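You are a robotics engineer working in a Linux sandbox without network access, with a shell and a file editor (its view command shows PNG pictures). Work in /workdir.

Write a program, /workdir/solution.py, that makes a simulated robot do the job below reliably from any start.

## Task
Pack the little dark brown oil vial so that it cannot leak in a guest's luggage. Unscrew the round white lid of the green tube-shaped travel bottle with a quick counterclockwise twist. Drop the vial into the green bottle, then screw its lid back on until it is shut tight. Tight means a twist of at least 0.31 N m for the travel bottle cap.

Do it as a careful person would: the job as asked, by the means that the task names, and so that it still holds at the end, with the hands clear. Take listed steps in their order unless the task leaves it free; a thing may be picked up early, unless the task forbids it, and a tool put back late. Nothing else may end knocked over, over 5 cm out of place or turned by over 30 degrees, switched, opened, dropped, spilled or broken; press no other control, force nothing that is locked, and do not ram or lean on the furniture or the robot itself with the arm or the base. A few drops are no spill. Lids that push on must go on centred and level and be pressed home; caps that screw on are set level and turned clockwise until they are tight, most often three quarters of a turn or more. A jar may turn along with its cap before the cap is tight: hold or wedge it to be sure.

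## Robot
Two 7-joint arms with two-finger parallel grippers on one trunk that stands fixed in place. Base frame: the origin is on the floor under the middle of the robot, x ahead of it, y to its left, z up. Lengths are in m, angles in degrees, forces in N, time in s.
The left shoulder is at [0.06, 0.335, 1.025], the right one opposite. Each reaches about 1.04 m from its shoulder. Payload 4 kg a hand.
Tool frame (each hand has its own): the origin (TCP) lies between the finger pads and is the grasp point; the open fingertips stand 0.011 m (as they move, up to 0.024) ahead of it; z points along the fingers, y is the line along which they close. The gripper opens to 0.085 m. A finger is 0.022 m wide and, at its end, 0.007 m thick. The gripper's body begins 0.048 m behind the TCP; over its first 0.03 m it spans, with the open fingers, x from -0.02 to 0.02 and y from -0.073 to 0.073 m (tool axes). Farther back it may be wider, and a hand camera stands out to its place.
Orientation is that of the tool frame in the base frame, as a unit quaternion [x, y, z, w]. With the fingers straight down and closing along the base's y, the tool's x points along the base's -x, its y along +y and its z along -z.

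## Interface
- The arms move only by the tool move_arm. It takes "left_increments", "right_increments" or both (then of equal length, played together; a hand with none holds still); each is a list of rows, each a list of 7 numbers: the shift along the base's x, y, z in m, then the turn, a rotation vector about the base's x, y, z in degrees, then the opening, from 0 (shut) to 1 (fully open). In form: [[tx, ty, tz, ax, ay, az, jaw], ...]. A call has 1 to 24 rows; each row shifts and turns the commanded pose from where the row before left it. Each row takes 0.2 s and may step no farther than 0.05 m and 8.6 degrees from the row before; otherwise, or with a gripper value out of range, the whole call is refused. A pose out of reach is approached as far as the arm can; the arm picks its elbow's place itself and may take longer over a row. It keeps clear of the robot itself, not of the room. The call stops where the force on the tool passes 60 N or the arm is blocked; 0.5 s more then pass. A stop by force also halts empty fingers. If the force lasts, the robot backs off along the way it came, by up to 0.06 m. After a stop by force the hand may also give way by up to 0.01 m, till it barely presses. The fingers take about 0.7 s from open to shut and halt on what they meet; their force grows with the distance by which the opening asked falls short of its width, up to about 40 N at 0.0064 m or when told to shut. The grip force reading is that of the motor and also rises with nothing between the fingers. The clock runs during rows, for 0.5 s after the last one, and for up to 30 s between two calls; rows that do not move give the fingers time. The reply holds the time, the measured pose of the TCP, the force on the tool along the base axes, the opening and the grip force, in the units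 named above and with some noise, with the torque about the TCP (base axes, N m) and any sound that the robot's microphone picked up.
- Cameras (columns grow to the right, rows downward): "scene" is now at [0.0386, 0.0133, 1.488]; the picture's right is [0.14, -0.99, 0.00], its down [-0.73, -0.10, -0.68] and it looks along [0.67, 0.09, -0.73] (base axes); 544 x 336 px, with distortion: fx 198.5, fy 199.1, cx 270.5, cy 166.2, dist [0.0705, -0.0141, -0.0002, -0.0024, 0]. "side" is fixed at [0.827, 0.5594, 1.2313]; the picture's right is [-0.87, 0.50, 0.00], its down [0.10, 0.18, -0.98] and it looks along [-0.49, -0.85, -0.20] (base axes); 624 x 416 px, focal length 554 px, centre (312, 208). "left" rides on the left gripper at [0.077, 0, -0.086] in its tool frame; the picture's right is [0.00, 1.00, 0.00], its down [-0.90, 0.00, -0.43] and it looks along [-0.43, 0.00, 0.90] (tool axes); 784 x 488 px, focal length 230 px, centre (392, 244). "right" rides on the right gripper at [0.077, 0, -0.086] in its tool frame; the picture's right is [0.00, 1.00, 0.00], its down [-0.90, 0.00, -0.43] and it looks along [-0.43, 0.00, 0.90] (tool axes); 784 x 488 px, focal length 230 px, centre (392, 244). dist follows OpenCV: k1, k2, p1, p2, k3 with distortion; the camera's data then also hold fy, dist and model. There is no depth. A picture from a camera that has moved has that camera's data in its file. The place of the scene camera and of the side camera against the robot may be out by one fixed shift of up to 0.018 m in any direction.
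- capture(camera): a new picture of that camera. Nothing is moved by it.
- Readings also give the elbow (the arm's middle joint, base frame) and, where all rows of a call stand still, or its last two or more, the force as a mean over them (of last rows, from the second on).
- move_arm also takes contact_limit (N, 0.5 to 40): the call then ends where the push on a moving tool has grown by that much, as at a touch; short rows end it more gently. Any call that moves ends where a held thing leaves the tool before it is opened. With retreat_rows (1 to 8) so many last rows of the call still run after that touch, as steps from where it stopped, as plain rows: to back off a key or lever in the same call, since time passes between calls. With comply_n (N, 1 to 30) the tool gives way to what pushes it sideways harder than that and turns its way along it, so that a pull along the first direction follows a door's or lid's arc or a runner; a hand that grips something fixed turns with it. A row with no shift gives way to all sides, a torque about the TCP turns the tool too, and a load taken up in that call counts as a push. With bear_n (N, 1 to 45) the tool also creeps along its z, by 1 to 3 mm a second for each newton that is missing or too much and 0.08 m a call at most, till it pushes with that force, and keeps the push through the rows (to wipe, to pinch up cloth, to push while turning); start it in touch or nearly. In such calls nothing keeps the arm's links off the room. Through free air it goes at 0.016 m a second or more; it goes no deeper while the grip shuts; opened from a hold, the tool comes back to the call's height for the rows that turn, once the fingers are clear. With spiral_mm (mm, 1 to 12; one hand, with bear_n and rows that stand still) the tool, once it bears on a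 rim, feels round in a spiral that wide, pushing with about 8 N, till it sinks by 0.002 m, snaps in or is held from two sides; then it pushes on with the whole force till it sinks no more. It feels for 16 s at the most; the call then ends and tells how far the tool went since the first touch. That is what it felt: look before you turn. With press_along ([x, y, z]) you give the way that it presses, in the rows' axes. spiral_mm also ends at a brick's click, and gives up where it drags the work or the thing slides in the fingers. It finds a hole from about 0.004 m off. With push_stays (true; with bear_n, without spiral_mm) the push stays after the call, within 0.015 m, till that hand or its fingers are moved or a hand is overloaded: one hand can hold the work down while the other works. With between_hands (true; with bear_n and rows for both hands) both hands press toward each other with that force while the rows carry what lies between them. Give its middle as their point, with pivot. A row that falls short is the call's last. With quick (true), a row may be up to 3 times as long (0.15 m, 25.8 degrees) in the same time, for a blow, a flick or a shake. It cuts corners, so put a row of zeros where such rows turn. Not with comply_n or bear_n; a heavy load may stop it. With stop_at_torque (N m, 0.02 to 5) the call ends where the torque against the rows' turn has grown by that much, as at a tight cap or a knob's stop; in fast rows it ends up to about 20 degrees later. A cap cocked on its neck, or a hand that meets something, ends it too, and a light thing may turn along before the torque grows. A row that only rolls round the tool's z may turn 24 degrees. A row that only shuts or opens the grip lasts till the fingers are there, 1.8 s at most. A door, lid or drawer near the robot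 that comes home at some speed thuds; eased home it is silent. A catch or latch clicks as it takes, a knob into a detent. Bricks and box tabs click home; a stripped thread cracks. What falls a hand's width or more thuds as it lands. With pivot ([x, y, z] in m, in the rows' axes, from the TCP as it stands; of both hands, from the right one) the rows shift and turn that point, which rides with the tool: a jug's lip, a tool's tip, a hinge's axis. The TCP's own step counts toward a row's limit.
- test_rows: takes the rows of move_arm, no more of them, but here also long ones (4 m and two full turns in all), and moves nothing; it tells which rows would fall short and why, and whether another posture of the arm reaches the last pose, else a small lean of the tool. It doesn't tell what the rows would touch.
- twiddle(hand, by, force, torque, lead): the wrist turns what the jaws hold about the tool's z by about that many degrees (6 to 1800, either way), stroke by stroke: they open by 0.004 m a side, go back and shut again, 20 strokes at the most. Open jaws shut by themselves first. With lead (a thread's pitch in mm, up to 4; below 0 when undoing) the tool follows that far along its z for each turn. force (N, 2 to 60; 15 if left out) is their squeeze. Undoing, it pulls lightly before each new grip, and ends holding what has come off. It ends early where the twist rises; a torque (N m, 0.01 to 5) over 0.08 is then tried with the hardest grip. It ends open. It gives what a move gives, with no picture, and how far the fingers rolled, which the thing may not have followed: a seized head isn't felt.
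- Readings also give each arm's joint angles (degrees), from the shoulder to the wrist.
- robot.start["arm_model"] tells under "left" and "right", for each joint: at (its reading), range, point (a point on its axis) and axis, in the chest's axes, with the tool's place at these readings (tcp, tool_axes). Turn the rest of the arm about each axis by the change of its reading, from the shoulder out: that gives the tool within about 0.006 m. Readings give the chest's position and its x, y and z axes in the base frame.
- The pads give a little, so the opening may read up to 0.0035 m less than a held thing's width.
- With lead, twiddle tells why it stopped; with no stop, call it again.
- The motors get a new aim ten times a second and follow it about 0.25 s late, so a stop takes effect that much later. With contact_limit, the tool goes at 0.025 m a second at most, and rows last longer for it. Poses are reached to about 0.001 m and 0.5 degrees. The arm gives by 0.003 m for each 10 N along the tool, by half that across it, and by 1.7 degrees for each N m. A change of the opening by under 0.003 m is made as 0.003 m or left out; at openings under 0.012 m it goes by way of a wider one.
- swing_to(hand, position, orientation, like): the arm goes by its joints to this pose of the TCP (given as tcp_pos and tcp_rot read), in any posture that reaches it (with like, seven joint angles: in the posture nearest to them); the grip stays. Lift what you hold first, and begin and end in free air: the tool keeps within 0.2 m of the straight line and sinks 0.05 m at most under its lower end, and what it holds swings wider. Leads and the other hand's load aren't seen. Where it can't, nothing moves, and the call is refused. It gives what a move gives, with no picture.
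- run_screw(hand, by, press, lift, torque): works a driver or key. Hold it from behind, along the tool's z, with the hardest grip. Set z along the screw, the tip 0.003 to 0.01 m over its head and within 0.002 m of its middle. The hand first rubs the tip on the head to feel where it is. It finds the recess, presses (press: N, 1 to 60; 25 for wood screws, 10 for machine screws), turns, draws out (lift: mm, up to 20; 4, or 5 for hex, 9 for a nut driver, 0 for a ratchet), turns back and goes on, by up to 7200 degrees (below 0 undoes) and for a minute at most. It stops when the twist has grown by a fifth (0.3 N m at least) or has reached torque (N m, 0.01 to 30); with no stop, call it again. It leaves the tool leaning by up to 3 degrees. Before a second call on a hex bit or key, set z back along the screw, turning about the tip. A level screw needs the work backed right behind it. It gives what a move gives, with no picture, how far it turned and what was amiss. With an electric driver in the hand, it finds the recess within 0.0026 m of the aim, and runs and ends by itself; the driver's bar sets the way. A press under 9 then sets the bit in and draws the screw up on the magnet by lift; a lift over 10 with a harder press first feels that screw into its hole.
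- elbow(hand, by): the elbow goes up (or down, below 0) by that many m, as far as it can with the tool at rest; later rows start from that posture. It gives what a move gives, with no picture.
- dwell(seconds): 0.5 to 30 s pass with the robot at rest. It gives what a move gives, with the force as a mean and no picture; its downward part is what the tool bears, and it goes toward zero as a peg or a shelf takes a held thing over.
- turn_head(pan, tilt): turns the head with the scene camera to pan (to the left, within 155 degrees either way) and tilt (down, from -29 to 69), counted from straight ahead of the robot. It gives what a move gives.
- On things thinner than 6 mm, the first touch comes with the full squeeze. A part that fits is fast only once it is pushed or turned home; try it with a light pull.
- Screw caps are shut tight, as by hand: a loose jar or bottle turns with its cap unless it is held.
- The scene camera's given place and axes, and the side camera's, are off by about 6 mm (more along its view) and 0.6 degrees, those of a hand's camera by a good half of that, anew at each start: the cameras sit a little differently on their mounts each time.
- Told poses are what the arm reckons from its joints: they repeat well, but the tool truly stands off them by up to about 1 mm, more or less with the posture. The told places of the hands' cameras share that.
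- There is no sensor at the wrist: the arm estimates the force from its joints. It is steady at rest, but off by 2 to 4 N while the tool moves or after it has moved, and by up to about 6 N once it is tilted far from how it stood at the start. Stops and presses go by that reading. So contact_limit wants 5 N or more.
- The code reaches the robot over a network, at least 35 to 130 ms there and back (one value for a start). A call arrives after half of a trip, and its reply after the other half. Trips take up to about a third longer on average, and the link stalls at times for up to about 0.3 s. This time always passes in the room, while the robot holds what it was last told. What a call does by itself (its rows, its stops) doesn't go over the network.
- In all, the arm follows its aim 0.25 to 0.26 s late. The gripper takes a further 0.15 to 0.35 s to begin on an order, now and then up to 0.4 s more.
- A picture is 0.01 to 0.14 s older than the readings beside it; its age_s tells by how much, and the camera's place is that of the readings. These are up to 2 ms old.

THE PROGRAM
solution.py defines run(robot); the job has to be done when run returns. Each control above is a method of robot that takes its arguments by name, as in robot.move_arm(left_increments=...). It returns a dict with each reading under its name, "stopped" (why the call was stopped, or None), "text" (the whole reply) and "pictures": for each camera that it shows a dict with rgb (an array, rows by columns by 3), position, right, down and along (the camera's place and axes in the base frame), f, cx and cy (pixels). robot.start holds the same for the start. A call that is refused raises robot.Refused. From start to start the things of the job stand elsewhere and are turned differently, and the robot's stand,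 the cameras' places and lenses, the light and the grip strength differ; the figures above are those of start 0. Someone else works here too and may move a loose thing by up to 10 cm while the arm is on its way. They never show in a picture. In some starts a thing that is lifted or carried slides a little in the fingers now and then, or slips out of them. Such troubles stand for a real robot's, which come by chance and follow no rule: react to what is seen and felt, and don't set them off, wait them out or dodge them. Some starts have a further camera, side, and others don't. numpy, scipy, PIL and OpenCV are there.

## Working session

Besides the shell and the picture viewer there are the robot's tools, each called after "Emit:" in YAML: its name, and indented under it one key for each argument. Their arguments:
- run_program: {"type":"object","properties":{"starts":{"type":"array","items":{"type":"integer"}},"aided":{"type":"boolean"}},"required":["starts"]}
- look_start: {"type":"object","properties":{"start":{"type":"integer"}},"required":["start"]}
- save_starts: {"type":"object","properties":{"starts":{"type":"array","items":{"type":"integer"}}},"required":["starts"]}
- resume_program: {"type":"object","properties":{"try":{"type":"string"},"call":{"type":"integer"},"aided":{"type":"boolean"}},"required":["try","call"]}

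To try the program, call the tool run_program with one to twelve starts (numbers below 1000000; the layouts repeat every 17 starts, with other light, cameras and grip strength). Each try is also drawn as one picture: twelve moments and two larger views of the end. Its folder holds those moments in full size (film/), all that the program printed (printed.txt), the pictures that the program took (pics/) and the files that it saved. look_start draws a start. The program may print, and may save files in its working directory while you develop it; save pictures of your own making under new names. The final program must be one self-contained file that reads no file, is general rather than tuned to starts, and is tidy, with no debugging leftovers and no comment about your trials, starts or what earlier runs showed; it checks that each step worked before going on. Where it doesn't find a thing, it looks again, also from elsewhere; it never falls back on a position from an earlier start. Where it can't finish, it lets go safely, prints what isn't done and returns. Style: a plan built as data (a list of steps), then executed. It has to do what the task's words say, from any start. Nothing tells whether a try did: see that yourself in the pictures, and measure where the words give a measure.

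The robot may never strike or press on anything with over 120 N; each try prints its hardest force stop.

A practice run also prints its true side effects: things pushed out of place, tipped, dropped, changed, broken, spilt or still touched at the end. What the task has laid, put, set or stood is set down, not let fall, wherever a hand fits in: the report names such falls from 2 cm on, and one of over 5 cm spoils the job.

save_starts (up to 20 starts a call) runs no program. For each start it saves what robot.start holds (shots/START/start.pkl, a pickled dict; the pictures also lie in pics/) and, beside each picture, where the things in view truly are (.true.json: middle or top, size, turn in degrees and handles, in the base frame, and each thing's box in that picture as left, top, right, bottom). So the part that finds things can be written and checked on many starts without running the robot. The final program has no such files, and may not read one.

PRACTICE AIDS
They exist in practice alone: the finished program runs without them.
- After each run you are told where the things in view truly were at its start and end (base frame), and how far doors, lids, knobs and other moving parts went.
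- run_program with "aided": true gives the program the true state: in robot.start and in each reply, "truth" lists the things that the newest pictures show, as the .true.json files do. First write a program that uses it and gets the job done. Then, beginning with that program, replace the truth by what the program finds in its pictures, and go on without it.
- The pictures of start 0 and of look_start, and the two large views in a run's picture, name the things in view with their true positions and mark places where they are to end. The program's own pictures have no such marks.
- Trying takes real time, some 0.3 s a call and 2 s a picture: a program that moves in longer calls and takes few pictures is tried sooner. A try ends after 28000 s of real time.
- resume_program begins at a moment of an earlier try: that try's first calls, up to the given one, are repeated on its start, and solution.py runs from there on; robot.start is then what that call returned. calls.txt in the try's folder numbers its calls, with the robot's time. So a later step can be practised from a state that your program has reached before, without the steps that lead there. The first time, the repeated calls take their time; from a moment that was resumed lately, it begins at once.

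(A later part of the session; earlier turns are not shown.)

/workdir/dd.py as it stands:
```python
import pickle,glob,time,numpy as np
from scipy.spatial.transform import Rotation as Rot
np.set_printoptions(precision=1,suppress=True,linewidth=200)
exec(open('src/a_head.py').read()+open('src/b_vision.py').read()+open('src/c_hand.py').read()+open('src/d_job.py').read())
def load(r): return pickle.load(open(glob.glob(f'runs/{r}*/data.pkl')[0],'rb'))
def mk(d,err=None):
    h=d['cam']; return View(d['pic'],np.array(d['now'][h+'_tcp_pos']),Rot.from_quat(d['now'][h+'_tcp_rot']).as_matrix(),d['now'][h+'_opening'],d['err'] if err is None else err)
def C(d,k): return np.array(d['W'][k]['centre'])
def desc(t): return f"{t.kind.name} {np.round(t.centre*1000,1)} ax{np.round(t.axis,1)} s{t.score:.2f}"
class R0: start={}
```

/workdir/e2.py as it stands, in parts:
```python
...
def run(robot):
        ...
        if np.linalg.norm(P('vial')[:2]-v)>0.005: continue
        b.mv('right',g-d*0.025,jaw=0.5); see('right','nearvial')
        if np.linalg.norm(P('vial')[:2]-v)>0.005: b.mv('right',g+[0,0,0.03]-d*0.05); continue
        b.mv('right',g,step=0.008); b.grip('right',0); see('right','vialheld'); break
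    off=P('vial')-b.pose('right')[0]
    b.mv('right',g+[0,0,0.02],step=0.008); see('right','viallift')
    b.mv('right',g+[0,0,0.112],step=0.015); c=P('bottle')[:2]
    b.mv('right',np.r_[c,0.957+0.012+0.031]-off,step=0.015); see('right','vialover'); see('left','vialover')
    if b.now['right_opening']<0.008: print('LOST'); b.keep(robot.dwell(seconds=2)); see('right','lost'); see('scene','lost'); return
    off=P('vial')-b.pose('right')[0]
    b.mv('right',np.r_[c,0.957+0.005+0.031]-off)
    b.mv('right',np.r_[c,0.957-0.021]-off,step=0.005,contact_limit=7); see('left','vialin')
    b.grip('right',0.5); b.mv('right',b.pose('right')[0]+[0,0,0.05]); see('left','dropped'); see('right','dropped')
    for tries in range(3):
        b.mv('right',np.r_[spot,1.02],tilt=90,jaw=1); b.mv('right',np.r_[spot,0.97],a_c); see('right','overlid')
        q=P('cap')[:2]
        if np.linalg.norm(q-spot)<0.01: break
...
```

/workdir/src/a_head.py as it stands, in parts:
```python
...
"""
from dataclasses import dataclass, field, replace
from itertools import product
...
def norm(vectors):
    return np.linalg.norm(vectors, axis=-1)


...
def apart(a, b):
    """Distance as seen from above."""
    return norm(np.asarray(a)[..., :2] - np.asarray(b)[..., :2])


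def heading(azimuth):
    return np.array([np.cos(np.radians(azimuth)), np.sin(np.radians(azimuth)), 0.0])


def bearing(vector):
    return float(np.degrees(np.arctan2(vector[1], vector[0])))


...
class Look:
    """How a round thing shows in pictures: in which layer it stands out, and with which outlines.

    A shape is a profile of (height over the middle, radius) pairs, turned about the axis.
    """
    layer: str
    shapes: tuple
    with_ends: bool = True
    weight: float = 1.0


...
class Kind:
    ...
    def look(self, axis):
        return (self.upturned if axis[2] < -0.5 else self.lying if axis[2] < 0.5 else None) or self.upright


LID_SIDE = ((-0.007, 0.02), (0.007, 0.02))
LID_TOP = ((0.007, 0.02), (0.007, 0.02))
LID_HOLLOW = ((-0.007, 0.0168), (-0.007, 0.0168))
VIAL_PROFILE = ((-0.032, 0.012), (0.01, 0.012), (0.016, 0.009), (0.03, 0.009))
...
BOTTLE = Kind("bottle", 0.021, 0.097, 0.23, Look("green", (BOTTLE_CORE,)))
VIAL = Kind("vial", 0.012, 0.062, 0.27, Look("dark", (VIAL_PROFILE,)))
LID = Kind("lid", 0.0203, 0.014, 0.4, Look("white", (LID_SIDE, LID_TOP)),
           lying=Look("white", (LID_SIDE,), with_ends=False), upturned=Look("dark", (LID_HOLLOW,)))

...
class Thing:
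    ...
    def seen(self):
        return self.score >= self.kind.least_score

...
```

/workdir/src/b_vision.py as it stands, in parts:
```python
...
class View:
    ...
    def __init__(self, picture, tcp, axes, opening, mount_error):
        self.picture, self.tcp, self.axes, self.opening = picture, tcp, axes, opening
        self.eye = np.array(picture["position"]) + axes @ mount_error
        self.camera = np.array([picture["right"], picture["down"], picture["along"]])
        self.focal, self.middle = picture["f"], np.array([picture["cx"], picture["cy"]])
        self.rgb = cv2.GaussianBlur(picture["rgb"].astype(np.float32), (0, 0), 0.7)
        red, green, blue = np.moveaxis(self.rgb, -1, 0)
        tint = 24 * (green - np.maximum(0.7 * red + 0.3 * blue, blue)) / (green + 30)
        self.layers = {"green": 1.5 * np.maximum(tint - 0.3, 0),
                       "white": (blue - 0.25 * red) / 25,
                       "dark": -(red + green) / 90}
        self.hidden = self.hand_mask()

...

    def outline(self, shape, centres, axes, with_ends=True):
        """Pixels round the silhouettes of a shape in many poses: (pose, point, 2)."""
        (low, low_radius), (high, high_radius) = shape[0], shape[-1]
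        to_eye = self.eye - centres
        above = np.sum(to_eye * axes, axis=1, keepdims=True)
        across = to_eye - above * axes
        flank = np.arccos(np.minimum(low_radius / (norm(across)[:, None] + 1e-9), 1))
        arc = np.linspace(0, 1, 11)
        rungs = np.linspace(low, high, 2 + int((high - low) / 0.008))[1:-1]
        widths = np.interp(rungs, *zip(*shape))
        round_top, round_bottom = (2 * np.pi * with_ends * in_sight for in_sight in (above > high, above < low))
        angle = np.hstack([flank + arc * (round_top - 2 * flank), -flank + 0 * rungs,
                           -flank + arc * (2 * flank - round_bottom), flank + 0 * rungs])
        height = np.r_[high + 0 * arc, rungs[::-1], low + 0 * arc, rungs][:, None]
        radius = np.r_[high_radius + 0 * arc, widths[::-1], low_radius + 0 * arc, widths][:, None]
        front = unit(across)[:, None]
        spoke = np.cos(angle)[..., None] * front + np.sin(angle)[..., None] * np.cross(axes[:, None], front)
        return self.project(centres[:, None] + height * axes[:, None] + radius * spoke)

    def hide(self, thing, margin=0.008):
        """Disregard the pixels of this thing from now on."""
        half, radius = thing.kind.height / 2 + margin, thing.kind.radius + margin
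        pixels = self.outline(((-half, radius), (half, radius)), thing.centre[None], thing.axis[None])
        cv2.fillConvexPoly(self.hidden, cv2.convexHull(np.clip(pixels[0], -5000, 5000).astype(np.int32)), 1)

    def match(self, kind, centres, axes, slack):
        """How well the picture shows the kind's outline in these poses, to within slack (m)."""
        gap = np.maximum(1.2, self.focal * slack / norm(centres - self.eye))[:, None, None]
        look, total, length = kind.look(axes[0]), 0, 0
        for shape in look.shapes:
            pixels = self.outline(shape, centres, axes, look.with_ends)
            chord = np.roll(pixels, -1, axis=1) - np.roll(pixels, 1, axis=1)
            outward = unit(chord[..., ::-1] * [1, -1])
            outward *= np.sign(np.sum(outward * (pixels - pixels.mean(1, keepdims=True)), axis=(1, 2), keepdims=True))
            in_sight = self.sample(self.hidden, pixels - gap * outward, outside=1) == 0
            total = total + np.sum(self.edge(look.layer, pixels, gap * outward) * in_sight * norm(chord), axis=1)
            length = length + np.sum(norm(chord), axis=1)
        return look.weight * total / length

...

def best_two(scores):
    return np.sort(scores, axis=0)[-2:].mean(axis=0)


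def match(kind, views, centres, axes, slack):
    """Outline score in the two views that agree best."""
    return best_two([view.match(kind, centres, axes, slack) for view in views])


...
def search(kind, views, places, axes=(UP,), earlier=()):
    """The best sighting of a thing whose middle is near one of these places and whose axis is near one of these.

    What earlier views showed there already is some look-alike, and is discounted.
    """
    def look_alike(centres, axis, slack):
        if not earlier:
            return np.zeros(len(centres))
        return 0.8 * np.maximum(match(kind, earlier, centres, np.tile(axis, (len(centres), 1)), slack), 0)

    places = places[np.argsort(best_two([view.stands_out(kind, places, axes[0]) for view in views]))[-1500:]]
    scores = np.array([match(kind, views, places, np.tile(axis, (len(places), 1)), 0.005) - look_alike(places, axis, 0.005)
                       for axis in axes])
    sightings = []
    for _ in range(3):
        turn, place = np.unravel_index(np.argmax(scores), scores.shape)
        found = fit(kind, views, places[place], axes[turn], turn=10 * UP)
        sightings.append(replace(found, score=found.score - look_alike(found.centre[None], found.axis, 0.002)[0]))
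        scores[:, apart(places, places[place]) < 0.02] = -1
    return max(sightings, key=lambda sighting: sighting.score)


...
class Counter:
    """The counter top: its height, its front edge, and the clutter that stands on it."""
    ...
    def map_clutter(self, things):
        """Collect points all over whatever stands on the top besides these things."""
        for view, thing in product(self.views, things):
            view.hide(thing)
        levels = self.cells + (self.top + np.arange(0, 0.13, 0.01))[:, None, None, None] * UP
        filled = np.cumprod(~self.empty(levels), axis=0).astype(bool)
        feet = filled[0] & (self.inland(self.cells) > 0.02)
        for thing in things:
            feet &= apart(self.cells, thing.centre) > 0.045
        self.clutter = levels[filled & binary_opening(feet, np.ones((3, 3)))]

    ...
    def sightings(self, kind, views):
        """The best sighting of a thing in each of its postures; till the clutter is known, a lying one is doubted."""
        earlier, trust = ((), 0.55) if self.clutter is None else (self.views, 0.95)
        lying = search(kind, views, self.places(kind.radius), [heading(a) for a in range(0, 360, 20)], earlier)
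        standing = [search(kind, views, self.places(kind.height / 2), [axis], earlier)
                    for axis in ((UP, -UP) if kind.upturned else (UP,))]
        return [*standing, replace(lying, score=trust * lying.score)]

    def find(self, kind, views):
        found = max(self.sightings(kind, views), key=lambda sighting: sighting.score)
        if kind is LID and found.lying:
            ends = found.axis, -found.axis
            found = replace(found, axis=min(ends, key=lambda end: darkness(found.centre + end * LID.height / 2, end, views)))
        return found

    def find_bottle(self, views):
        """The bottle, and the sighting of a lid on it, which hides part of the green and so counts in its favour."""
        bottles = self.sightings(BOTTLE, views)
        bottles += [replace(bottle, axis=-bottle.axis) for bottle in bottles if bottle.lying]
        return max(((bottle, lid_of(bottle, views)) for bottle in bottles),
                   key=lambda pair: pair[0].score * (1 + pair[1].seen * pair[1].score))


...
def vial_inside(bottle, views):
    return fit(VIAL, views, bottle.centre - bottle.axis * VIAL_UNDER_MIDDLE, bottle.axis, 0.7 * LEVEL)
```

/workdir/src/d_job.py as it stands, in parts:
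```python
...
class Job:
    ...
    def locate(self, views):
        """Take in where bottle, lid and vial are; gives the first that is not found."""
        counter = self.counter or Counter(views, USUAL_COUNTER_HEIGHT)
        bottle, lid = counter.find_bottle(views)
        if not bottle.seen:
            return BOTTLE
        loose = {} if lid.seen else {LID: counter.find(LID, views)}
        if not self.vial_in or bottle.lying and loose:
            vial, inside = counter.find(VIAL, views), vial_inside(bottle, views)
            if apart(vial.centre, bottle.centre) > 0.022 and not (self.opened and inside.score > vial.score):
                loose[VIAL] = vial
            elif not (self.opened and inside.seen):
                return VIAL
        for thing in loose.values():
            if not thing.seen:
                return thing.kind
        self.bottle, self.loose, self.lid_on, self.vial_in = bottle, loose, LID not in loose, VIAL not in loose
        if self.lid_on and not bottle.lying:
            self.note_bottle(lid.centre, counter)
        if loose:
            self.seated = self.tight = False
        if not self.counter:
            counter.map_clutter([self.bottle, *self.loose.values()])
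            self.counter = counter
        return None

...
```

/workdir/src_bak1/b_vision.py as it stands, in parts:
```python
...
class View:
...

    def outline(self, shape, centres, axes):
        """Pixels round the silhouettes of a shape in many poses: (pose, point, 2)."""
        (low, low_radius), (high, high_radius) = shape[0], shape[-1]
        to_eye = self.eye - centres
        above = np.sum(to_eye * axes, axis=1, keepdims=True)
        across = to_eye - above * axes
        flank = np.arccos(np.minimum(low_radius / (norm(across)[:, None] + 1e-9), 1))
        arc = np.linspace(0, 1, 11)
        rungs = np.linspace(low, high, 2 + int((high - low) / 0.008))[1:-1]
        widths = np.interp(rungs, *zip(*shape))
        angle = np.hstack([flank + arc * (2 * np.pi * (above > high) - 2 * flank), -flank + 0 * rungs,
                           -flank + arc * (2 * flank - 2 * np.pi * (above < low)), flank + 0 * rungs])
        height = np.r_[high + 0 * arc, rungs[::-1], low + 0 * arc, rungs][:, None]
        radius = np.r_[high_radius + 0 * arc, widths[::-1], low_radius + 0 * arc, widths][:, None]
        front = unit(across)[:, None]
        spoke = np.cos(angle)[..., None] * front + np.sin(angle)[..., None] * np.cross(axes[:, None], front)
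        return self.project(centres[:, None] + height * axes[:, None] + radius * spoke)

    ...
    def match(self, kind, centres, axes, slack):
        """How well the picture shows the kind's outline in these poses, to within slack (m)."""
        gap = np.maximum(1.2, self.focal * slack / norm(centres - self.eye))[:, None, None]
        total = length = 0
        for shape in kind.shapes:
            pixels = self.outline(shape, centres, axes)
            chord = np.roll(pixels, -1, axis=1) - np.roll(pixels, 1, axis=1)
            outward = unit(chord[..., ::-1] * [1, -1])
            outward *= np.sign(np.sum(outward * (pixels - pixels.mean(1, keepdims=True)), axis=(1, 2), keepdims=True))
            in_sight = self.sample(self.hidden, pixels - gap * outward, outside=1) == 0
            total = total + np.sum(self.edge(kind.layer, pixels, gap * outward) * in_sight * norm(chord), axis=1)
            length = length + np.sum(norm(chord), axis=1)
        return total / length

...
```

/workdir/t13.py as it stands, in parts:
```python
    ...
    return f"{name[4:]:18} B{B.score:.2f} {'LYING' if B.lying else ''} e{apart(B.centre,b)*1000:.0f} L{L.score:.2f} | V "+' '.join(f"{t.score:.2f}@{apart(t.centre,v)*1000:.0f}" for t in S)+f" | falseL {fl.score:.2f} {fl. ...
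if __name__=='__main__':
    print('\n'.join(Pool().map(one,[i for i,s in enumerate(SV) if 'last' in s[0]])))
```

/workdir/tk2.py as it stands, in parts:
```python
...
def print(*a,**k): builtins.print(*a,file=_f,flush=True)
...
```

```bash
cd /workdir && cat dz.py; cat > t20.py <<'E'
from dd import *
for r in sorted(glob.glob('runs/01[78]*')):
    D=pickle.load(open(r+'/data.pkl','rb'))
    for k in ('lid','vial'):
        idx=[(i,d['cam'][0],round(float(norm(np.array(d['pic']['position'])-C(d,k))),2)) for i,d in enumerate(D) if k in d['W'] and 80<d['W'][k]['tilt']<100 and C(d,k)[2]>0.8]
        print(r[5:],k,' '.join(f"{i}{c}{x}" for i,c,x in idx if x<0.25), '| far', sum(x>=0.25 for _,_,x in idx))
print(D[20]['W']['vial'])
E
python t20.py
```

```text
# dz.py cols thing half run:idx,.. : crops round the true place of a thing
import sys; from dd import *; from mont import mont
c,k,h=int(sys.argv[1]),sys.argv[2],int(sys.argv[3]); ims=[]
for a in sys.argv[4:]:
    r,ix=a.split(':'); D=load(r)
    for i in ix.split(','):
        d=D[int(i)]; v=mk(d); W=D[min(int(i)+2,len(D)-1)]['W'] if d['tag'].startswith('find') else d['W']; p=v.project(np.array(W[k]['centre'])); x,y=int(np.clip(p[0],0,783)),int(np.clip(p[1],0,487))
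        im=cv2.resize(cv2.copyMakeBorder(d['pic']['rgb'][:,:,::-1].copy(),h,h,h,h,0)[y:y+2*h,x:x+2*h],(260,260),interpolation=cv2.INTER_CUBIC)
        cv2.putText(im,f"{r[9:]} {i} t{W[k]['tilt']}",(3,14),0,0.5,(255,0,0),1); ims.append(im)
cv2.imwrite('v/m.png',mont(ims,c,(260,260)))
017_start51 lid  | far 42
017_start51 vial  | far 0
017_start52 lid  | far 0
017_start52 vial  | far 0
017_start53 lid  | far 0
017_start53 vial 26r0.2 27r0.15 28r0.19 29r0.15 | far 3
017_start54 lid  | far 0
017_start54 vial  | far 0
018_start51 lid 18r0.19 19r0.15 | far 0
018_start51 vial 30r0.2 31r0.18 35r0.19 36r0.15 37r0.19 38r0.15 | far 6
018_start53 lid 18r0.19 24r0.19 25r0.15 31r0.19 32r0.15 38r0.19 39r0.14 45r0.19 52r0.19 53r0.15 | far 26
018_start53 vial 64r0.19 65r0.15 66r0.19 67r0.15 | far 3
018_start54 lid  | far 0
018_start54 vial 23r0.2 24r0.15 28r0.2 29r0.16 | far 6
{'name': 'lavender oil vial', 'centre': [0.595, -0.137, 0.872], 'size': [0.024, 0.024, 0.062], 'yaw': 44.0, 'tilt': 90, 'foot_top_z': [0.855, 0.889]}
```

```bash
cd /workdir && python dz.py 6 lid 50 018_start51:18,19 018_start53:18,20,21,22,23,24,25,38,39,45 && cp v/m.png v/m1.png && python dz.py 6 vial 60 017_start53:26,27,28,29 018_start51:30,31,35,36 018_start53:64,65 018_start54:23,24 && python -c "
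import cv2,numpy as np
cv2.imwrite('v/m.png',np.vstack([cv2.imread('v/m1.png'),cv2.imread('v/m.png')]))"
```

```text
(no output)
```

View /workdir/v/m.png

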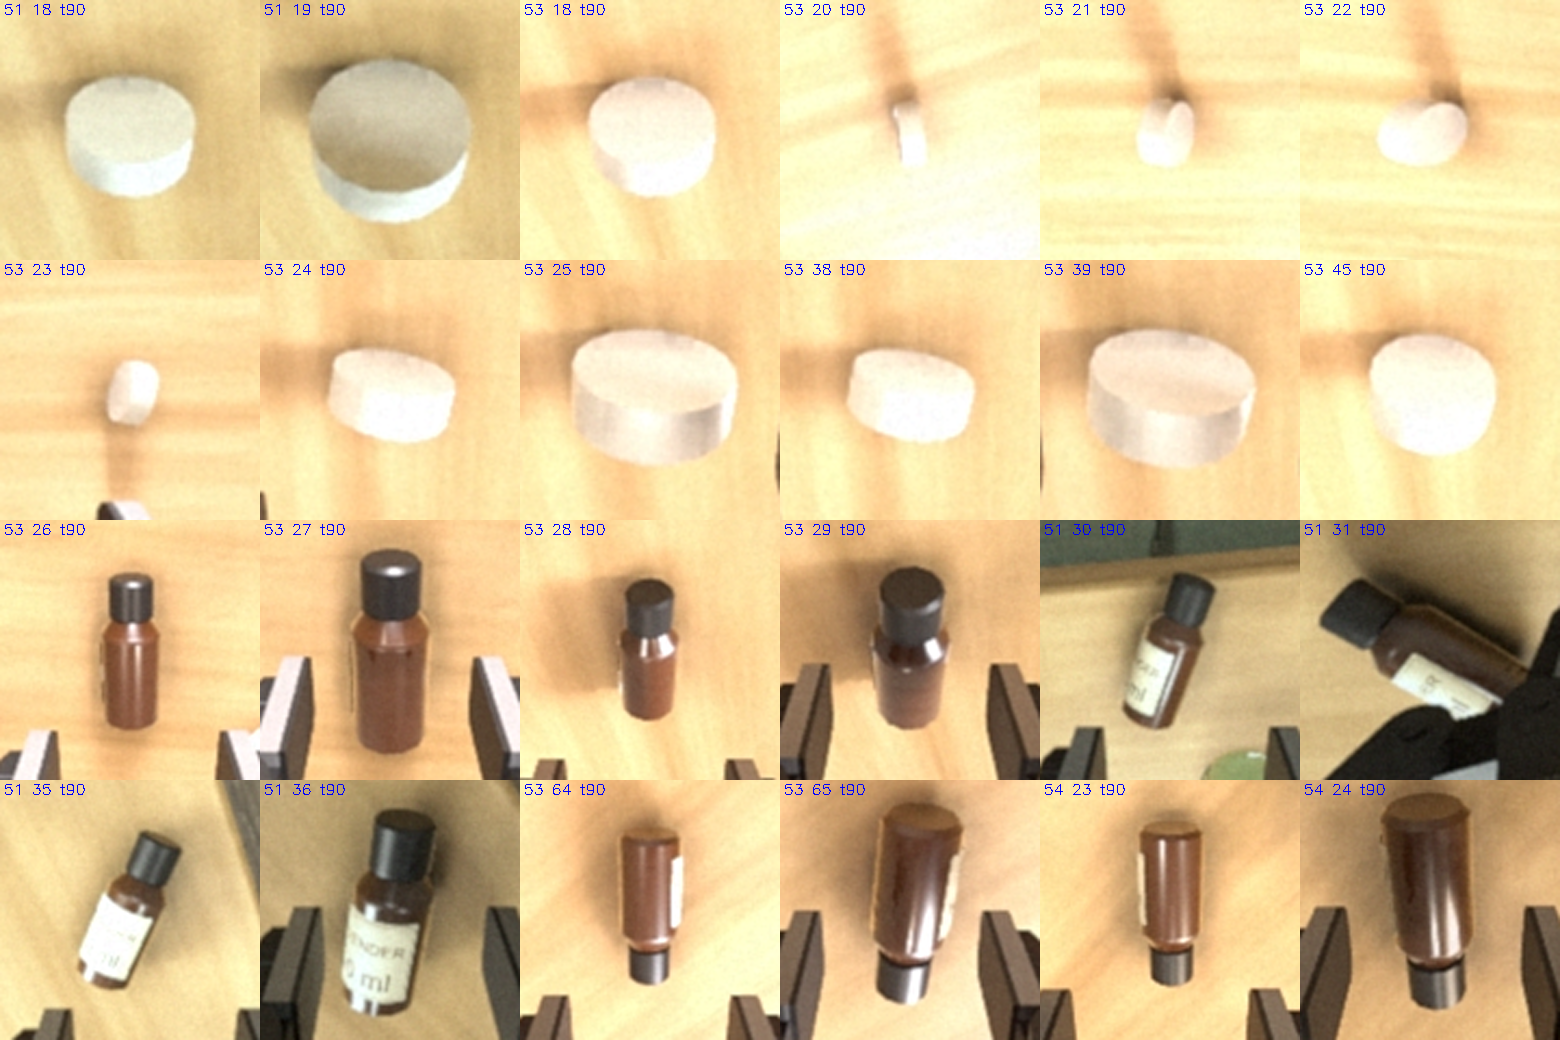

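```bash
cd /workdir && awk '/pic 29\]/{f=1} f{print} /pic 38\]/{exit}' runs/018_start51/log.txt | cut -c1-330
```

```text
 * locate [pic 29] missing=None lid_on=False vial_in=False bottle [598.5, -53.3, 910.2] ax s0.61 err[-3.5, -4.3, 2.2] tilt0 | lid [609.1, -305.8, 868.7] ax s0.60 err[-1.9, -1.8, 1.7] tilt0 | vial [526.6, -73.5, 873.7] ax[-1.0, 0.1, 0.0] s0.31 err[-0.4, 4.5, 1.7] tilt90
== stand up what has fallen
 * plan_place [pic 29] [650.0, -390.0, 873.7]
 * plan_grasp [pic 29] [526.6, -73.5, 873.7] az175 t90
  132 t247 r n5 j0.49  [525.9, -73.5, 1012.5] F [0.4, -0.1, 1.5] Tz -0.22 w 41.9 j7 114.8 
  133 t248 r n2 j0.49  [526.5, -73.9, 968.3] F [2.0, 1.7, 0.0] Tz -0.18 w 41.9 j7 112.5 
 * sight [pic 30] vial [528.2, -73.1, 873.7] ax[-1.0, 0.1, 0.0] s0.29 err[1.2, 4.9, 1.7] tilt90
  135 t250 r n7 j0.49  [528.0, -73.4, 912.2] F [0.4, 1.1, 2.8] Tz -0.11 w 41.9 j7 111.0 
 ! sight: the vial is no longer where it was
 !! TROUBLE the vial is no longer where it was
== find bottle, lid and vial
  137 t251 r n1 j0.65  [528.0, -73.4, 912.5] F [0.2, 1.2, 2.7] Tz -0.1 w 54.7 j7 111.0 
  138 t254 r n10 j0.65  [528.0, -73.0, 1011.3] F [0.9, 1.1, -0.1] Tz -0.03 w 54.7 j7 116.0 
  139 t258 r n12 j0.65  [500.6, -330.5, 1150.5] F [0.1, 1.4, 1.2] Tz -0.34 w 54.7 j7 143.3 
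  140 t259 r n3 j1.00  [500.2, -329.4, 1149.2] F [0.1, 0.6, 0.9] Tz -0.11 w 84.8 j7 126.1 
  143 t262 r n11 j1.00  [500.4, -79.5, 1130.2] F [1.8, -0.2, -0.5] Tz -0.05 w 84.8 j7 117.3 
 * locate [pic 34] missing=None lid_on=False vial_in=False bottle [598.0, -52.6, 910.2] ax s0.62 err[-4.0, -3.6, 2.2] tilt0 | lid [609.4, -305.7, 868.7] ax s0.60 err[-1.6, -1.7, 1.7] tilt0 | vial [546.1, -149.1, 873.7] ax[-0.4, -0.9, 0.0] s0.39 err[-3.9, 9.9, 1.7] tilt90
== stand up what has fallen
 * plan_place [pic 34] [650.0, -390.0, 873.7]
 * plan_grasp [pic 34] [546.1, -149.1, 873.7] az-112 t90
  145 t273 r n24 j0.49  [532.3, -125.0, 1054.5] F [-0.2, 0.8, 1.5] Tz -0.15 w 41.9 j7 -43.8 
  146 t276 r n13 j0.49  [545.4, -148.9, 1012.3] F [-0.4, 0.5, 2.5] Tz -0.12 w 41.9 j7 -134.9 
  147 t278 r n2 j0.49  [546.2, -149.4, 968.9] F [0.8, 0.4, 1.4] Tz -0.15 w 41.9 j7 -136.3 
 * sight [pic 35] vial [545.7, -160.4, 873.7] ax[-0.6, -0.8, 0.0] s0.38 err[-4.3, -1.4, 1.7] tilt90
  149 t280 r n8 j0.49  [545.0, -160.3, 912.4] F [0.4, 1.4, 2.5] Tz 0.07 w 41.9 j7 -148.8 
 * sight [pic 36] vial [548.2, -158.0, 873.7] ax[-0.6, -0.8, 0.0] s0.29 err[-1.8, 1.0, 1.7] tilt90
  151 t282 r n4 j0.49  [548.3, -158.2, 888.4] F [1.3, -0.1, 1.6] Tz -0.08 w 41.9 j7 -149.0 
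  152 t283 r n1 j0.00  [548.3, -158.3, 888.7] F [1.2, -0.2, 1.8] Tz -0.1 w 23.6 j7 -149.0 
  153 t284 r n2 j0.00  [548.6, -158.2, 908.7] F [1.5, 2.3, -0.8] Tz -0.13 w 23.6 j7 -148.8 
  154 t289 r n24 j0.00  [649.7, -390.7, 908.2] F [0.4, 0.3, 1.5] Tz -0.09 w 23.6 j7 45.7 
  155 t292 r n9 j0.00 {'contact_limit': 7} [650.0, -390.2, 888.7] F [0.2, 0.0, 3.7] Tz 0.03 w 23.6 j7 45.3 stopped in row 9 (right hand): the force on the tool changed by as much as was asked; the comma
  156 t293 r n1 j0.49  [650.0, -390.2, 888.7] F [0.6, 0.3, 3.1] Tz 0.02 w 41.9 j7 45.3 
  157 t295 r n5 j0.49  [649.4, -389.9, 931.3] F [-0.5, 1.5, -0.5] Tz -0.14 w 41.9 j7 47.1 
  158 t296 r n4 j0.49  [649.3, -389.5, 1011.4] F [0.3, 0.2, 0.8] Tz -0.18 w 41.9 j7 51.0 
  159 t297 r n4 j0.49  [656.1, -361.8, 1010.6] F [1.1, 0.3, 2.3] Tz -0.26 w 41.9 j7 59.4 
  160 t298 r n2 j0.49  [655.6, -361.2, 966.4] F [0.9, 0.2, 3.9] Tz -0.38 w 41.9 j7 55.3 
 * sight [pic 37] vial [648.6, -388.5, 873.7] ax[0.6, 0.8, 0.0] s0.35 err[-3.4, 3.5, 1.7] tilt90
  162 t300 r n7 j0.49  [659.9, -372.9, 913.3] F [0.4, -1.1, 1.7] Tz -0.11 w 41.9 j7 40.1 
 * sight [pic 38] vial [645.5, -387.3, 873.7] ax[0.7, 0.7, 0.0] s0.37 err[-6.5, 4.7, 1.7] tilt90
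```

```bash
cd /workdir && cat > t21.py <<'E'
from dd import *
import sys
def ax(w):
    # axis from truth is not given; fit freely
    return None
cases=[('017_start53',[26,27,28,29]),('018_start51',[30,35,36,37,38]),('018_start53',[64,65,66,67]),('018_start54',[23,24,28,29])]
xs=np.arange(-0.02,0.021,0.005); G=np.array([(a,b,0) for a in xs for b in xs])
for k in (None,40,25,15):
    out=[]
    for r,ix in cases:
        D=load(r)
        for i in ix:
            d=D[i]; v=mk(d); red,green,blue=np.moveaxis(v.rgb,-1,0)
            if k: v.layers['dark']=v.layers['dark']-(green-blue)/k
            c=C(d,'vial'); f=search(VIAL,[v],c+G,[heading(a) for a in range(0,360,20)])
            e=f.centre-c; out.append(f"{f.score:.2f}/{e@f.axis*1000:.0f},{np.cross(f.axis,e)[2]*1000:.0f}/{bearing(f.axis):.0f}")
    print(k,' '.join(out))
E
python t21.py
```

```text
None 0.63/1,1/5 0.57/0,1/3 0.61/-0,1/79 0.54/0,1/78 0.46/1,2/157 0.35/2,-1/53 0.30/-14,5/50 0.39/-1,8/46 0.34/8,5/-94 0.41/-2,-3/-34 0.35/5,2/139 0.55/3,2/-100 0.49/4,-1/-94 0.51/-4,1/-50 0.44/8,-1/140 0.55/7,1/80 0.52/2,-1/-96
40 0.69/1,1/5 0.65/1,1/6 0.68/-0,1/79 0.67/-0,0/79 0.53/1,2/156 0.51/1,0/-135 0.34/-14,5/51 0.42/2,-8/-125 0.47/6,2/-117 0.53/-2,0/-42 0.44/5,-2/142 0.58/1,-2/86 0.58/5,-1/-94 0.56/-4,2/-50 0.50/8,-1/140 0.62/6,0/80 0.60/3,1/-102
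25 0.72/1,1/5 0.69/1,1/5 0.71/-0,1/79 0.70/-0,0/79 0.57/1,2/156 0.61/1,1/-135 0.42/1,-1/-134 0.54/-0,-0/64 0.55/7,-1/-118 0.60/-2,0/-42 0.54/1,-2/-35 0.63/1,0/81 0.61/5,-1/-93 0.59/-4,2/-50 0.53/8,-1/140 0.65/6,0/81 0.64/7,-1/79
15 0.75/1,1/5 0.72/1,1/3 0.75/-0,1/79 0.75/-0,0/79 0.62/1,3/155 0.70/1,1/-135 0.50/2,1/-138 0.60/-0,-0/64 0.73/-1,0/63 0.66/-3,0/-42 0.58/-1,-2/-37 0.68/1,1/81 0.73/1,-0/81 0.62/-4,2/-50 0.62/-4,-1/-44 0.71/5,0/81 0.72/6,-0/79
```

```bash
cd /workdir && cat > t22.py <<'E'
from dd import *
cases=[('018_start51',[18,19]),('018_start53',[18,24,25,31,32,38,39,45,52,53,20,21,22,23]),('017_start51',[12,13,14,15])]
xs=np.arange(-0.02,0.021,0.005); G=np.array([(a,b,0) for a in xs for b in xs])
L={'white':lambda r,g,b:(b-0.25*r)/25,'gb':lambda r,g,b:-(g-b)/15,'rb':lambda r,g,b:-(r-b)/20,'rel':lambda r,g,b:-12*(r+g-2*b)/(r+g+60)}
DD={r:load(r) for r,_ in cases}
for ln,f in L.items():
  for ends in (False,True):
    K=replace(LID,lying=Look('white',(LID_SIDE,),with_ends=ends)); out=[];fal=[]
    for r,ix in cases:
        for i in ix:
            d=DD[r][i]; v=mk(d); v.layers['white']=f(*np.moveaxis(v.rgb,-1,0))
            if d['W']['lid']['tilt']!=90: continue
            c=C(d,'lid'); t=search(K,[v],c+G,[heading(a) for a in range(0,180,20)])
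            e=t.centre-c; out.append(f"{t.score:.2f}/{norm(e)*1000:.0f}/{bearing(t.axis)%180:.0f}")
            fal.append(search(K,[v],c+G+[0.06,0.0,0],[heading(a) for a in range(0,180,60)]).score)
    print(ln,ends,' '.join(out),'| false',np.round(np.sort(fal)[-4:]*100))
E
python t22.py
```

```text
white False 0.48/1/76 0.60/2/81 0.41/1/38 0.49/1/71 0.35/2/41 0.53/1/82 0.38/1/43 0.48/1/79 0.43/1/62 0.42/2/38 0.46/1/108 0.44/3/136 0.50/2/83 0.40/3/41 0.36/4/31 0.48/3/65 0.28/11/41 0.64/2/44 0.53/3/43 | false [20. 21. 21. 31.]
white True 0.74/1/80 0.59/2/89 0.67/0/67 0.74/1/78 0.67/0/78 0.74/1/78 0.65/0/81 0.75/1/77 0.68/0/77 0.71/0/80 0.70/0/77 0.48/5/142 0.50/2/82 0.58/3/76 0.60/5/82 0.67/1/75 0.25/12/40 0.46/0/59 0.43/1/58 | false [22. 22. 24. 32.]
gb False 0.53/1/78 0.44/5/139 0.43/4/131 0.53/1/83 0.53/0/80 0.52/1/82 0.53/1/80 0.51/1/83 0.52/1/79 0.41/0/64 0.52/0/86 0.48/4/143 0.46/2/85 0.37/4/37 0.32/7/65 0.44/2/87 0.25/22/44 0.53/2/38 0.46/2/41 | false [15. 15. 17. 17.]
gb True 0.67/1/78 0.64/2/77 0.69/0/78 0.67/1/78 0.68/0/76 0.65/1/79 0.70/1/77 0.66/0/80 0.66/1/78 0.70/0/78 0.68/1/76 0.69/0/80 0.47/2/80 0.55/3/76 0.59/5/79 0.57/2/77 0.25/7/6 0.51/2/47 0.45/2/42 | false [17. 21. 27. 37.]
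rb False 0.54/1/80 0.46/6/138 0.42/1/39 0.52/1/82 0.37/4/30 0.57/1/82 0.38/2/38 0.50/1/82 0.54/1/79 0.43/2/40 0.55/0/87 0.51/1/76 0.51/2/85 0.41/3/40 0.35/4/31 0.51/2/89 0.43/7/26 0.54/3/38 0.51/3/41 | false [23. 23. 26. 34.]
rb True 0.73/1/79 0.69/2/77 0.70/0/73 0.74/0/78 0.71/0/80 0.72/1/78 0.70/1/79 0.75/0/79 0.71/0/77 0.73/0/79 0.72/0/77 0.62/0/76 0.52/2/81 0.57/4/78 0.61/5/80 0.65/1/75 0.50/9/42 0.52/2/45 0.48/2/50 | false [24. 26. 26. 35.]
rel False 0.50/1/80 0.44/5/137 0.40/4/133 0.49/1/83 0.42/0/70 0.52/1/82 0.35/1/45 0.47/0/84 0.47/0/79 0.40/2/39 0.49/1/87 0.44/4/142 0.47/2/84 0.37/2/41 0.32/5/36 0.45/2/84 0.37/8/27 0.54/3/40 0.48/3/43 | false [16. 16. 17. 31.]
rel True 0.71/1/79 0.67/1/77 0.67/0/75 0.70/1/78 0.68/0/80 0.70/1/78 0.67/1/79 0.71/1/79 0.68/0/77 0.69/0/78 0.69/0/77 0.63/0/80 0.47/2/81 0.56/3/76 0.58/5/82 0.62/1/76 0.39/10/39 0.50/1/55 0.44/1/54 | false [17. 18. 21. 31.]
```

```bash
cd /workdir && python - <<'E'
import re
p='src/a_head.py'; s=open(p).read()
s=s.replace('''    shapes: tuple
    with_ends: bool = True
    weight: float = 1.0
''','''    shapes: tuple
''')
s=s.replace('''VIAL = Kind("vial", 0.012, 0.062, 0.27, Look("dark", (VIAL_PROFILE,)))
LID = Kind("lid", 0.0203, 0.014, 0.4, Look("white", (LID_SIDE, LID_TOP)),
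           lying=Look("white", (LID_SIDE,), with_ends=False), upturned=Look("dark", (LID_HOLLOW,)))''',
'''VIAL = Kind("vial", 0.012, 0.062, 0.27, Look("dark", (VIAL_PROFILE,)), lying=Look("unlike wood", (VIAL_PROFILE,)))
LID = Kind("lid", 0.0203, 0.014, 0.4, Look("white", (LID_SIDE, LID_TOP)),
           lying=Look("unlike wood", (LID_SIDE,)), upturned=Look("dark", (LID_HOLLOW,)))''')
open(p,'w').write(s)
p='src/b_vision.py'; s=open(p).read()
s=s.replace('''                       "dark": -(red + green) / 90}''','''                       "dark": -(red + green) / 90,
                       "unlike wood": (blue - 0.7 * green - 0.3 * red) / 16}''')
s=s.replace("def outline(self, shape, centres, axes, with_ends=True):","def outline(self, shape, centres, axes):")
s=s.replace("round_top, round_bottom = (2 * np.pi * with_ends * in_sight for in_sight in (above > high, above < low))","round_top, round_bottom = 2 * np.pi * (above > high), 2 * np.pi * (above < low)")
s=s.replace("self.outline(shape, centres, axes, look.with_ends)","self.outline(shape, centres, axes)")
s=s.replace("return look.weight * total / length","return total / length")
open(p,'w').write(s)
E
cat > t23.py <<'E'
# posture classification in all later surveys of the fault runs
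from dd import *
from multiprocessing import Pool
import sys
cv2.setNumThreads(1)
def surveys(D):
    out=[];cur=[]
    for i,d in enumerate(D):
        if d['tag'][:4] in('find','chec','stan'):
            if d['cam']=='left': cur=[i]; out.append(cur)
            elif cur and i==cur[-1]+1 and d['now']['right_opening']>0.08: cur.append(i)
    return [s for s in out if len(s)>=3]
def one(r):
    D=load(r); S=surveys(D); j=Job(R0); j.locate([mk(D[i]) for i in S[0]]); c=j.counter; out=[]; seen=set()
    for s in S[1:]:
        W=D[s[2]]['W']; V=[mk(D[i]) for i in s[:3]]
        for k,K in (('lid',LID),('vial',VIAL)):
            t=np.array(W[k]['centre']); key=(k,W[k]['tilt'],*np.round(t,2))
            if key in seen or t[2]>0.893 or t[2]<0.8: continue
            seen.add(key); f=c.find(K,V)
            out.append(f"{r} {s[0]} {k} tilt{W[k]['tilt']} "+' '.join(f"{x.score:.2f}@{norm(x.centre-t)*1000:.0f}" for x in c.sightings(K,V))+f" -> {np.round(f.axis,1)}")
    return '\n'.join(out)
if __name__=='__main__':
    print('\n'.join(Pool().map(one,sys.argv[1:])))
E
time python t23.py 017_start51 017_start53 017_start54 018_start51 018_start53 018_start54
```

```text
017_start51 13 lid tilt90 0.26@18 0.32@96 0.44@2 -> [-0.7 -0.7  0. ]
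017_start51 13 vial tilt0 0.55@2 0.34@37 -> [0. 0. 1.]
017_start53 13 lid tilt0 0.62@1 0.24@44 0.46@14 -> [0. 0. 1.]
017_start53 13 vial tilt0 0.59@1 0.31@33 -> [0. 0. 1.]
017_start53 23 vial tilt90 0.25@27 0.40@2 -> [1.  0.1 0. ]
017_start53 30 vial tilt0 0.59@2 0.37@29 -> [0. 0. 1.]
017_start53 46 vial tilt0 0.58@2 0.36@111 -> [0. 0. 1.]
017_start53 56 vial tilt0 0.59@2 0.37@101 -> [0. 0. 1.]
017_start54 13 lid tilt180 0.13@156 0.64@3 0.43@134 -> [ 0.  0. -1.]
017_start54 13 vial tilt0 0.64@3 0.33@29 -> [0. 0. 1.]
018_start51 11 lid tilt180 0.17@33 0.62@3 0.39@52 -> [ 0.  0. -1.]
018_start51 11 vial tilt0 0.49@8 0.35@36 -> [0. 0. 1.]
018_start51 20 lid tilt0 0.60@3 0.33@163 0.47@15 -> [0. 0. 1.]
018_start51 27 vial tilt90 0.28@26 0.41@1 -> [-0.9  0.4  0. ]
018_start51 32 vial tilt90 0.26@30 0.48@3 -> [-0.7 -0.7  0. ]
018_start51 39 vial tilt0 0.57@3 0.34@102 -> [0. 0. 1.]
018_start53 11 lid tilt180 0.16@72 0.64@2 0.44@15 -> [ 0.  0. -1.]
018_start53 11 vial tilt0 0.61@1 0.26@93 -> [0. 0. 1.]
018_start53 19 lid tilt90 0.32@23 0.28@150 0.50@2 -> [0.2 1.  0. ]
018_start53 54 lid tilt0 0.57@2 0.29@152 0.44@15 -> [0. 0. 1.]
018_start53 61 vial tilt90 0.22@25 0.50@2 -> [ 0.8 -0.7  0. ]
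018_start53 68 vial tilt0 0.55@2 0.35@110 -> [0. 0. 1.]
018_start54 11 lid tilt0 0.65@2 0.33@110 0.44@114 -> [0. 0. 1.]
018_start54 11 vial tilt0 0.65@2 0.32@23 -> [0. 0. 1.]
018_start54 20 lid tilt0 0.59@2 0.35@200 0.47@16 -> [0. 0. 1.]
018_start54 20 vial tilt90 0.20@100 0.48@3 -> [ 0.7 -0.7  0. ]
018_start54 25 vial tilt90 0.20@35 0.45@7 -> [-0.1 -1.   0. ]
018_start54 30 vial tilt0 0.59@5 0.35@101 -> [0. 0. 1.]
018_start54 37 vial tilt0 0.60@4 0.41@44 -> [0. 0. 1.]
real	1m20.270s
user	2m10.938s
sys	0m0.763s
```

```bash
cd /workdir && python - <<'E'
p='src/a_head.py'; s=open(p).read()
s=s.replace("from dataclasses import","from copy import copy\nfrom dataclasses import")
open(p,'w').write(s)
p='src/b_vision.py'; s=open(p).read()
old=s[s.index("    def hide(self, thing"):s.index("    def match(self, kind, centres")]
new='''    def without(self, things, margin):
        """The same view with the pixels of these things disregarded."""
        view = copy(self)
        view.hidden = self.hidden.copy()
        for thing in things:
            half, radius = thing.kind.height / 2 + margin, thing.kind.radius + margin
            pixels = self.outline(((-half, radius), (half, radius)), thing.centre[None], thing.axis[None])[0]
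            cv2.fillConvexPoly(view.hidden, cv2.convexHull(np.clip(pixels, -5000, 5000).astype(np.int32)), 1)
        return view

'''
s=s.replace(old,new)
s=s.replace('''        for view, thing in product(self.views, things):
            view.hide(thing)
''','''        self.views = [view.without(things, 0.008) for view in self.views]
''')
s=s.replace('''    def find_bottle(self, views):''','''    def find_loose(self, kinds, views, bottle):
        """Find things beside the bottle, the clearest first, so that none is taken for another."""
        found = {}
        while len(found) < len(kinds):
            rest = [view.without([bottle, *found.values()], 0.004) for view in views]
            clearest = max((self.find(kind, rest) for kind in kinds if kind not in found), key=by_score)
            found[clearest.kind] = clearest
        return found

    def find_bottle(self, views):''')
s=s.replace("key=lambda sighting: sighting.score","key=by_score")
s=s.replace('''def best_two(scores):''','''def by_score(sighting):
    return sighting.score


def best_two(scores):''')
open(p,'w').write(s)
p='src/d_job.py'; s=open(p).read()
old=s[s.index("        loose = {} if lid.seen else"):s.index("        for thing in loose.values():\n            if not thing.seen")]
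new='''        kinds = [] if lid.seen else [LID]
        if not self.vial_in or bottle.lying and not lid.seen:
            kinds.append(VIAL)
        loose = counter.find_loose(kinds, views, bottle)
        if VIAL in loose and self.opened:
            inside = vial_inside(bottle, views)
            if inside.seen and inside.score > loose[VIAL].score:
                del loose[VIAL]
'''
s=s.replace(old,new)
open(p,'w').write(s)
E
cat > t23.py <<'E'
# posture classification in all later surveys of the fault runs
from dd import *
from multiprocessing import Pool
import sys
cv2.setNumThreads(1)
def surveys(D):
    out=[];cur=[]
    for i,d in enumerate(D):
        if d['tag'][:4] in('find','chec','stan'):
            if d['cam']=='left': cur=[i]; out.append(cur)
            elif cur and i==cur[-1]+1 and d['now']['right_opening']>0.08: cur.append(i)
    return [s for s in out if len(s)>=3]
def one(r):
    D=load(r); S=surveys(D); j=Job(R0); j.locate([mk(D[i]) for i in S[0]]); c=j.counter; out=[]; seen=set()
    for s in S[1:]:
        W=D[s[2]]['W']; V=[mk(D[i]) for i in s[:3]]; T={}
        for k,K in (('lid',LID),('vial',VIAL)):
            t=np.array(W[k]['centre'])
            if 0.8<t[2]<0.893: T[K]=(k,t)
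        key=tuple((W[k]['tilt'],*np.round(t,2)) for k,t in T.values())
        if key in seen or not T: continue
        seen.add(key); B,_=c.find_bottle(V); F=c.find_loose(list(T),V,B); done=[B]; o=f"{r} {s[0]} "
        for K,f in F.items():
            k,t=T[K]; R=[v.without(done,0.004) for v in V]; done.append(f)
            o+=f"{k} tilt{W[k]['tilt']} "+' '.join(f"{x.score:.2f}@{norm(x.centre-t)*1000:.0f}" for x in c.sightings(K,R))+' | '
        out.append(o)
    return '\n'.join(out)
if __name__=='__main__':
    print('\n'.join(Pool().map(one,sys.argv[1:])))
E
time python t23.py 017_start51 017_start53 017_start54 018_start51 018_start53 018_start54
cat > t24.py <<'E'
from dd import *
from multiprocessing import Pool
cv2.setNumThreads(1)
SV=pickle.load(open('surveys.pkl','rb'))
def one(i):
    name,T,W=SV[i]; V=[mk(d) for d in T]; c=Counter(V,0.86); b=np.array(W['bottle']['centre']); v=np.array(W['vial']['centre'])
    B,L=c.find_bottle(V); R=[x.without([B],0.004) for x in V]; S=c.sightings(VIAL,R); S0=c.sightings(VIAL,V)
    return f"{name[4:]:18} B{B.score:.2f} {'LYING' if B.lying else ''} e{apart(B.centre,b)*1000:.0f} L{L.score:.2f} | V "+' '.join(f"{t.score:.2f}@{apart(t.centre,v)*1000:.0f}" for t in S+S0[:1])
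if __name__=='__main__':
    print('\n'.join(Pool().map(one,[i for i,s in enumerate(SV) if 'last' not in s[0]])))
E
time python t24.py
```

```text
017_start51 13 vial tilt0 0.55@2 0.34@37 | lid tilt90 0.19@17 0.18@147 0.39@3 | 
017_start53 13 lid tilt0 0.62@1 0.24@44 0.46@14 | vial tilt0 0.58@1 0.24@21 | 
017_start53 23 lid tilt0 0.61@1 0.32@81 0.47@14 | vial tilt90 0.24@37 0.37@2 | 
017_start53 30 lid tilt0 0.60@1 0.31@94 0.48@14 | vial tilt0 0.59@2 0.37@29 | 
017_start53 46 lid tilt0 0.59@2 0.27@25 0.49@14 | vial tilt0 0.58@2 0.23@26 | 
017_start53 56 lid tilt0 0.59@2 0.28@25 0.48@14 | vial tilt0 0.59@2 0.19@27 | 
017_start54 13 vial tilt0 0.64@3 0.33@29 | lid tilt180 0.11@603 0.60@3 0.36@16 | 
018_start51 11 lid tilt180 0.16@28 0.62@3 0.39@52 | vial tilt0 0.49@8 0.35@36 | 
018_start51 20 lid tilt0 0.60@3 0.33@163 0.47@15 | vial tilt0 0.54@3 0.34@37 | 
018_start51 27 lid tilt0 0.60@3 0.36@255 0.48@15 | vial tilt90 0.28@26 0.41@1 | 
018_start51 32 lid tilt0 0.59@2 0.39@160 0.49@15 | vial tilt90 0.26@30 0.48@3 | 
018_start51 39 lid tilt0 0.60@2 0.30@33 0.47@15 | vial tilt0 0.57@3 0.32@39 | 
018_start53 11 lid tilt180 0.16@72 0.64@2 0.44@15 | vial tilt0 0.61@1 0.26@33 | 
018_start53 19 vial tilt0 0.61@1 0.30@158 | lid tilt90 0.28@24 0.23@262 0.50@2 | 
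018_start53 54 vial tilt0 0.59@1 0.36@142 | lid tilt0 0.57@2 0.25@36 0.47@17 | 
018_start53 61 lid tilt0 0.56@2 0.39@153 0.47@17 | vial tilt90 0.22@27 0.45@1 | 
018_start53 68 lid tilt0 0.57@3 0.33@25 0.46@17 | vial tilt0 0.55@2 0.27@34 | 
018_start54 11 vial tilt0 0.65@2 0.32@23 | lid tilt0 0.65@2 0.10@330 0.38@14 | 
018_start54 20 lid tilt0 0.59@2 0.35@200 0.47@16 | vial tilt90 0.20@29 0.45@4 | 
018_start54 25 lid tilt0 0.62@1 0.48@69 0.49@16 | vial tilt90 0.19@27 0.45@7 | 
018_start54 30 lid tilt0 0.62@1 0.33@37 0.50@16 | vial tilt0 0.59@5 0.33@27 | 
018_start54 37 lid tilt0 0.64@2 0.34@37 0.46@16 | vial tilt0 0.60@3 0.30@27 | 
start17 first      B0.44  e2 L0.69 | V 0.54@2 0.22@334 0.54@2
start18 first      B0.45  e1 L0.72 | V 0.61@2 0.27@156 0.61@2
start19 first      B0.50  e2 L0.68 | V 0.58@2 0.26@266 0.58@2
start20 first      B0.39  e2 L0.67 | V 0.52@2 0.25@310 0.52@2
start21 first      B0.42  e4 L0.64 | V 0.63@0 0.27@592 0.63@0
start22 first      B0.53  e2 L0.69 | V 0.61@2 0.24@175 0.61@2
start23 first      B0.45  e1 L0.66 | V 0.55@1 0.24@266 0.55@1
start24 first      B0.46  e3 L0.63 | V 0.66@2 0.30@167 0.66@2
start25 first      B0.48  e3 L0.64 | V 0.58@5 0.27@227 0.58@5
start26 first      B0.33  e2 L0.69 | V 0.61@1 0.29@274 0.61@1
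start27 first      B0.42  e3 L0.68 | V 0.56@1 0.28@299 0.56@1
start28 first      B0.42  e1 L0.67 | V 0.55@1 0.29@253 0.55@1
start29 first      B0.42  e4 L0.68 | V 0.55@3 0.25@298 0.55@3
start30 first      B0.43  e0 L0.70 | V 0.47@1 0.25@272 0.47@1
start31 first      B0.49  e2 L0.71 | V 0.64@2 0.26@115 0.64@2
start32 first      B0.45  e2 L0.69 | V 0.60@2 0.28@143 0.60@2
start33 first      B0.46  e2 L0.70 | V 0.61@0 0.27@292 0.61@0
start34 first      B0.48  e3 L0.69 | V 0.56@2 0.23@311 0.56@2
start35 first      B0.47  e2 L0.65 | V 0.57@1 0.29@537 0.57@1
start36 first      B0.47  e1 L0.63 | V 0.58@1 0.25@263 0.58@1
start37 first      B0.42  e1 L0.71 | V 0.64@4 0.26@311 0.64@4
start38 first      B0.33  e2 L0.52 | V 0.53@3 0.26@204 0.53@3
start39 first      B0.46  e5 L0.57 | V 0.63@3 0.29@422 0.63@3
start40 first      B0.43  e1 L0.69 | V 0.49@1 0.26@284 0.49@1
start41 first      B0.41  e3 L0.60 | V 0.58@1 0.28@174 0.58@1
start42 first      B0.43  e1 L0.69 | V 0.64@0 0.25@475 0.64@0
start43 first      B0.38  e3 L0.58 | V 0.49@1 0.27@278 0.49@1
start44 first      B0.38  e2 L0.63 | V 0.59@3 0.28@299 0.59@3
start45 first      B0.39  e1 L0.64 | V 0.60@2 0.27@250 0.60@2
start46 first      B0.49  e1 L0.66 | V 0.62@2 0.27@493 0.62@2
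start47 first      B0.41  e3 L0.68 | V 0.56@0 0.29@577 0.56@0
start48 first      B0.48  e2 L0.68 | V 0.58@1 0.27@133 0.58@1
start49 first      B0.42  e2 L0.65 | V 0.61@3 0.30@408 0.61@3
start50 first      B0.44  e1 L0.70 | V 0.54@3 0.24@307 0.54@3
real	2m57.009s
user	5m17.204s
sys	0m0.956s

real	1m26.210s
user	2m30.480s
sys	0m3.878s
```

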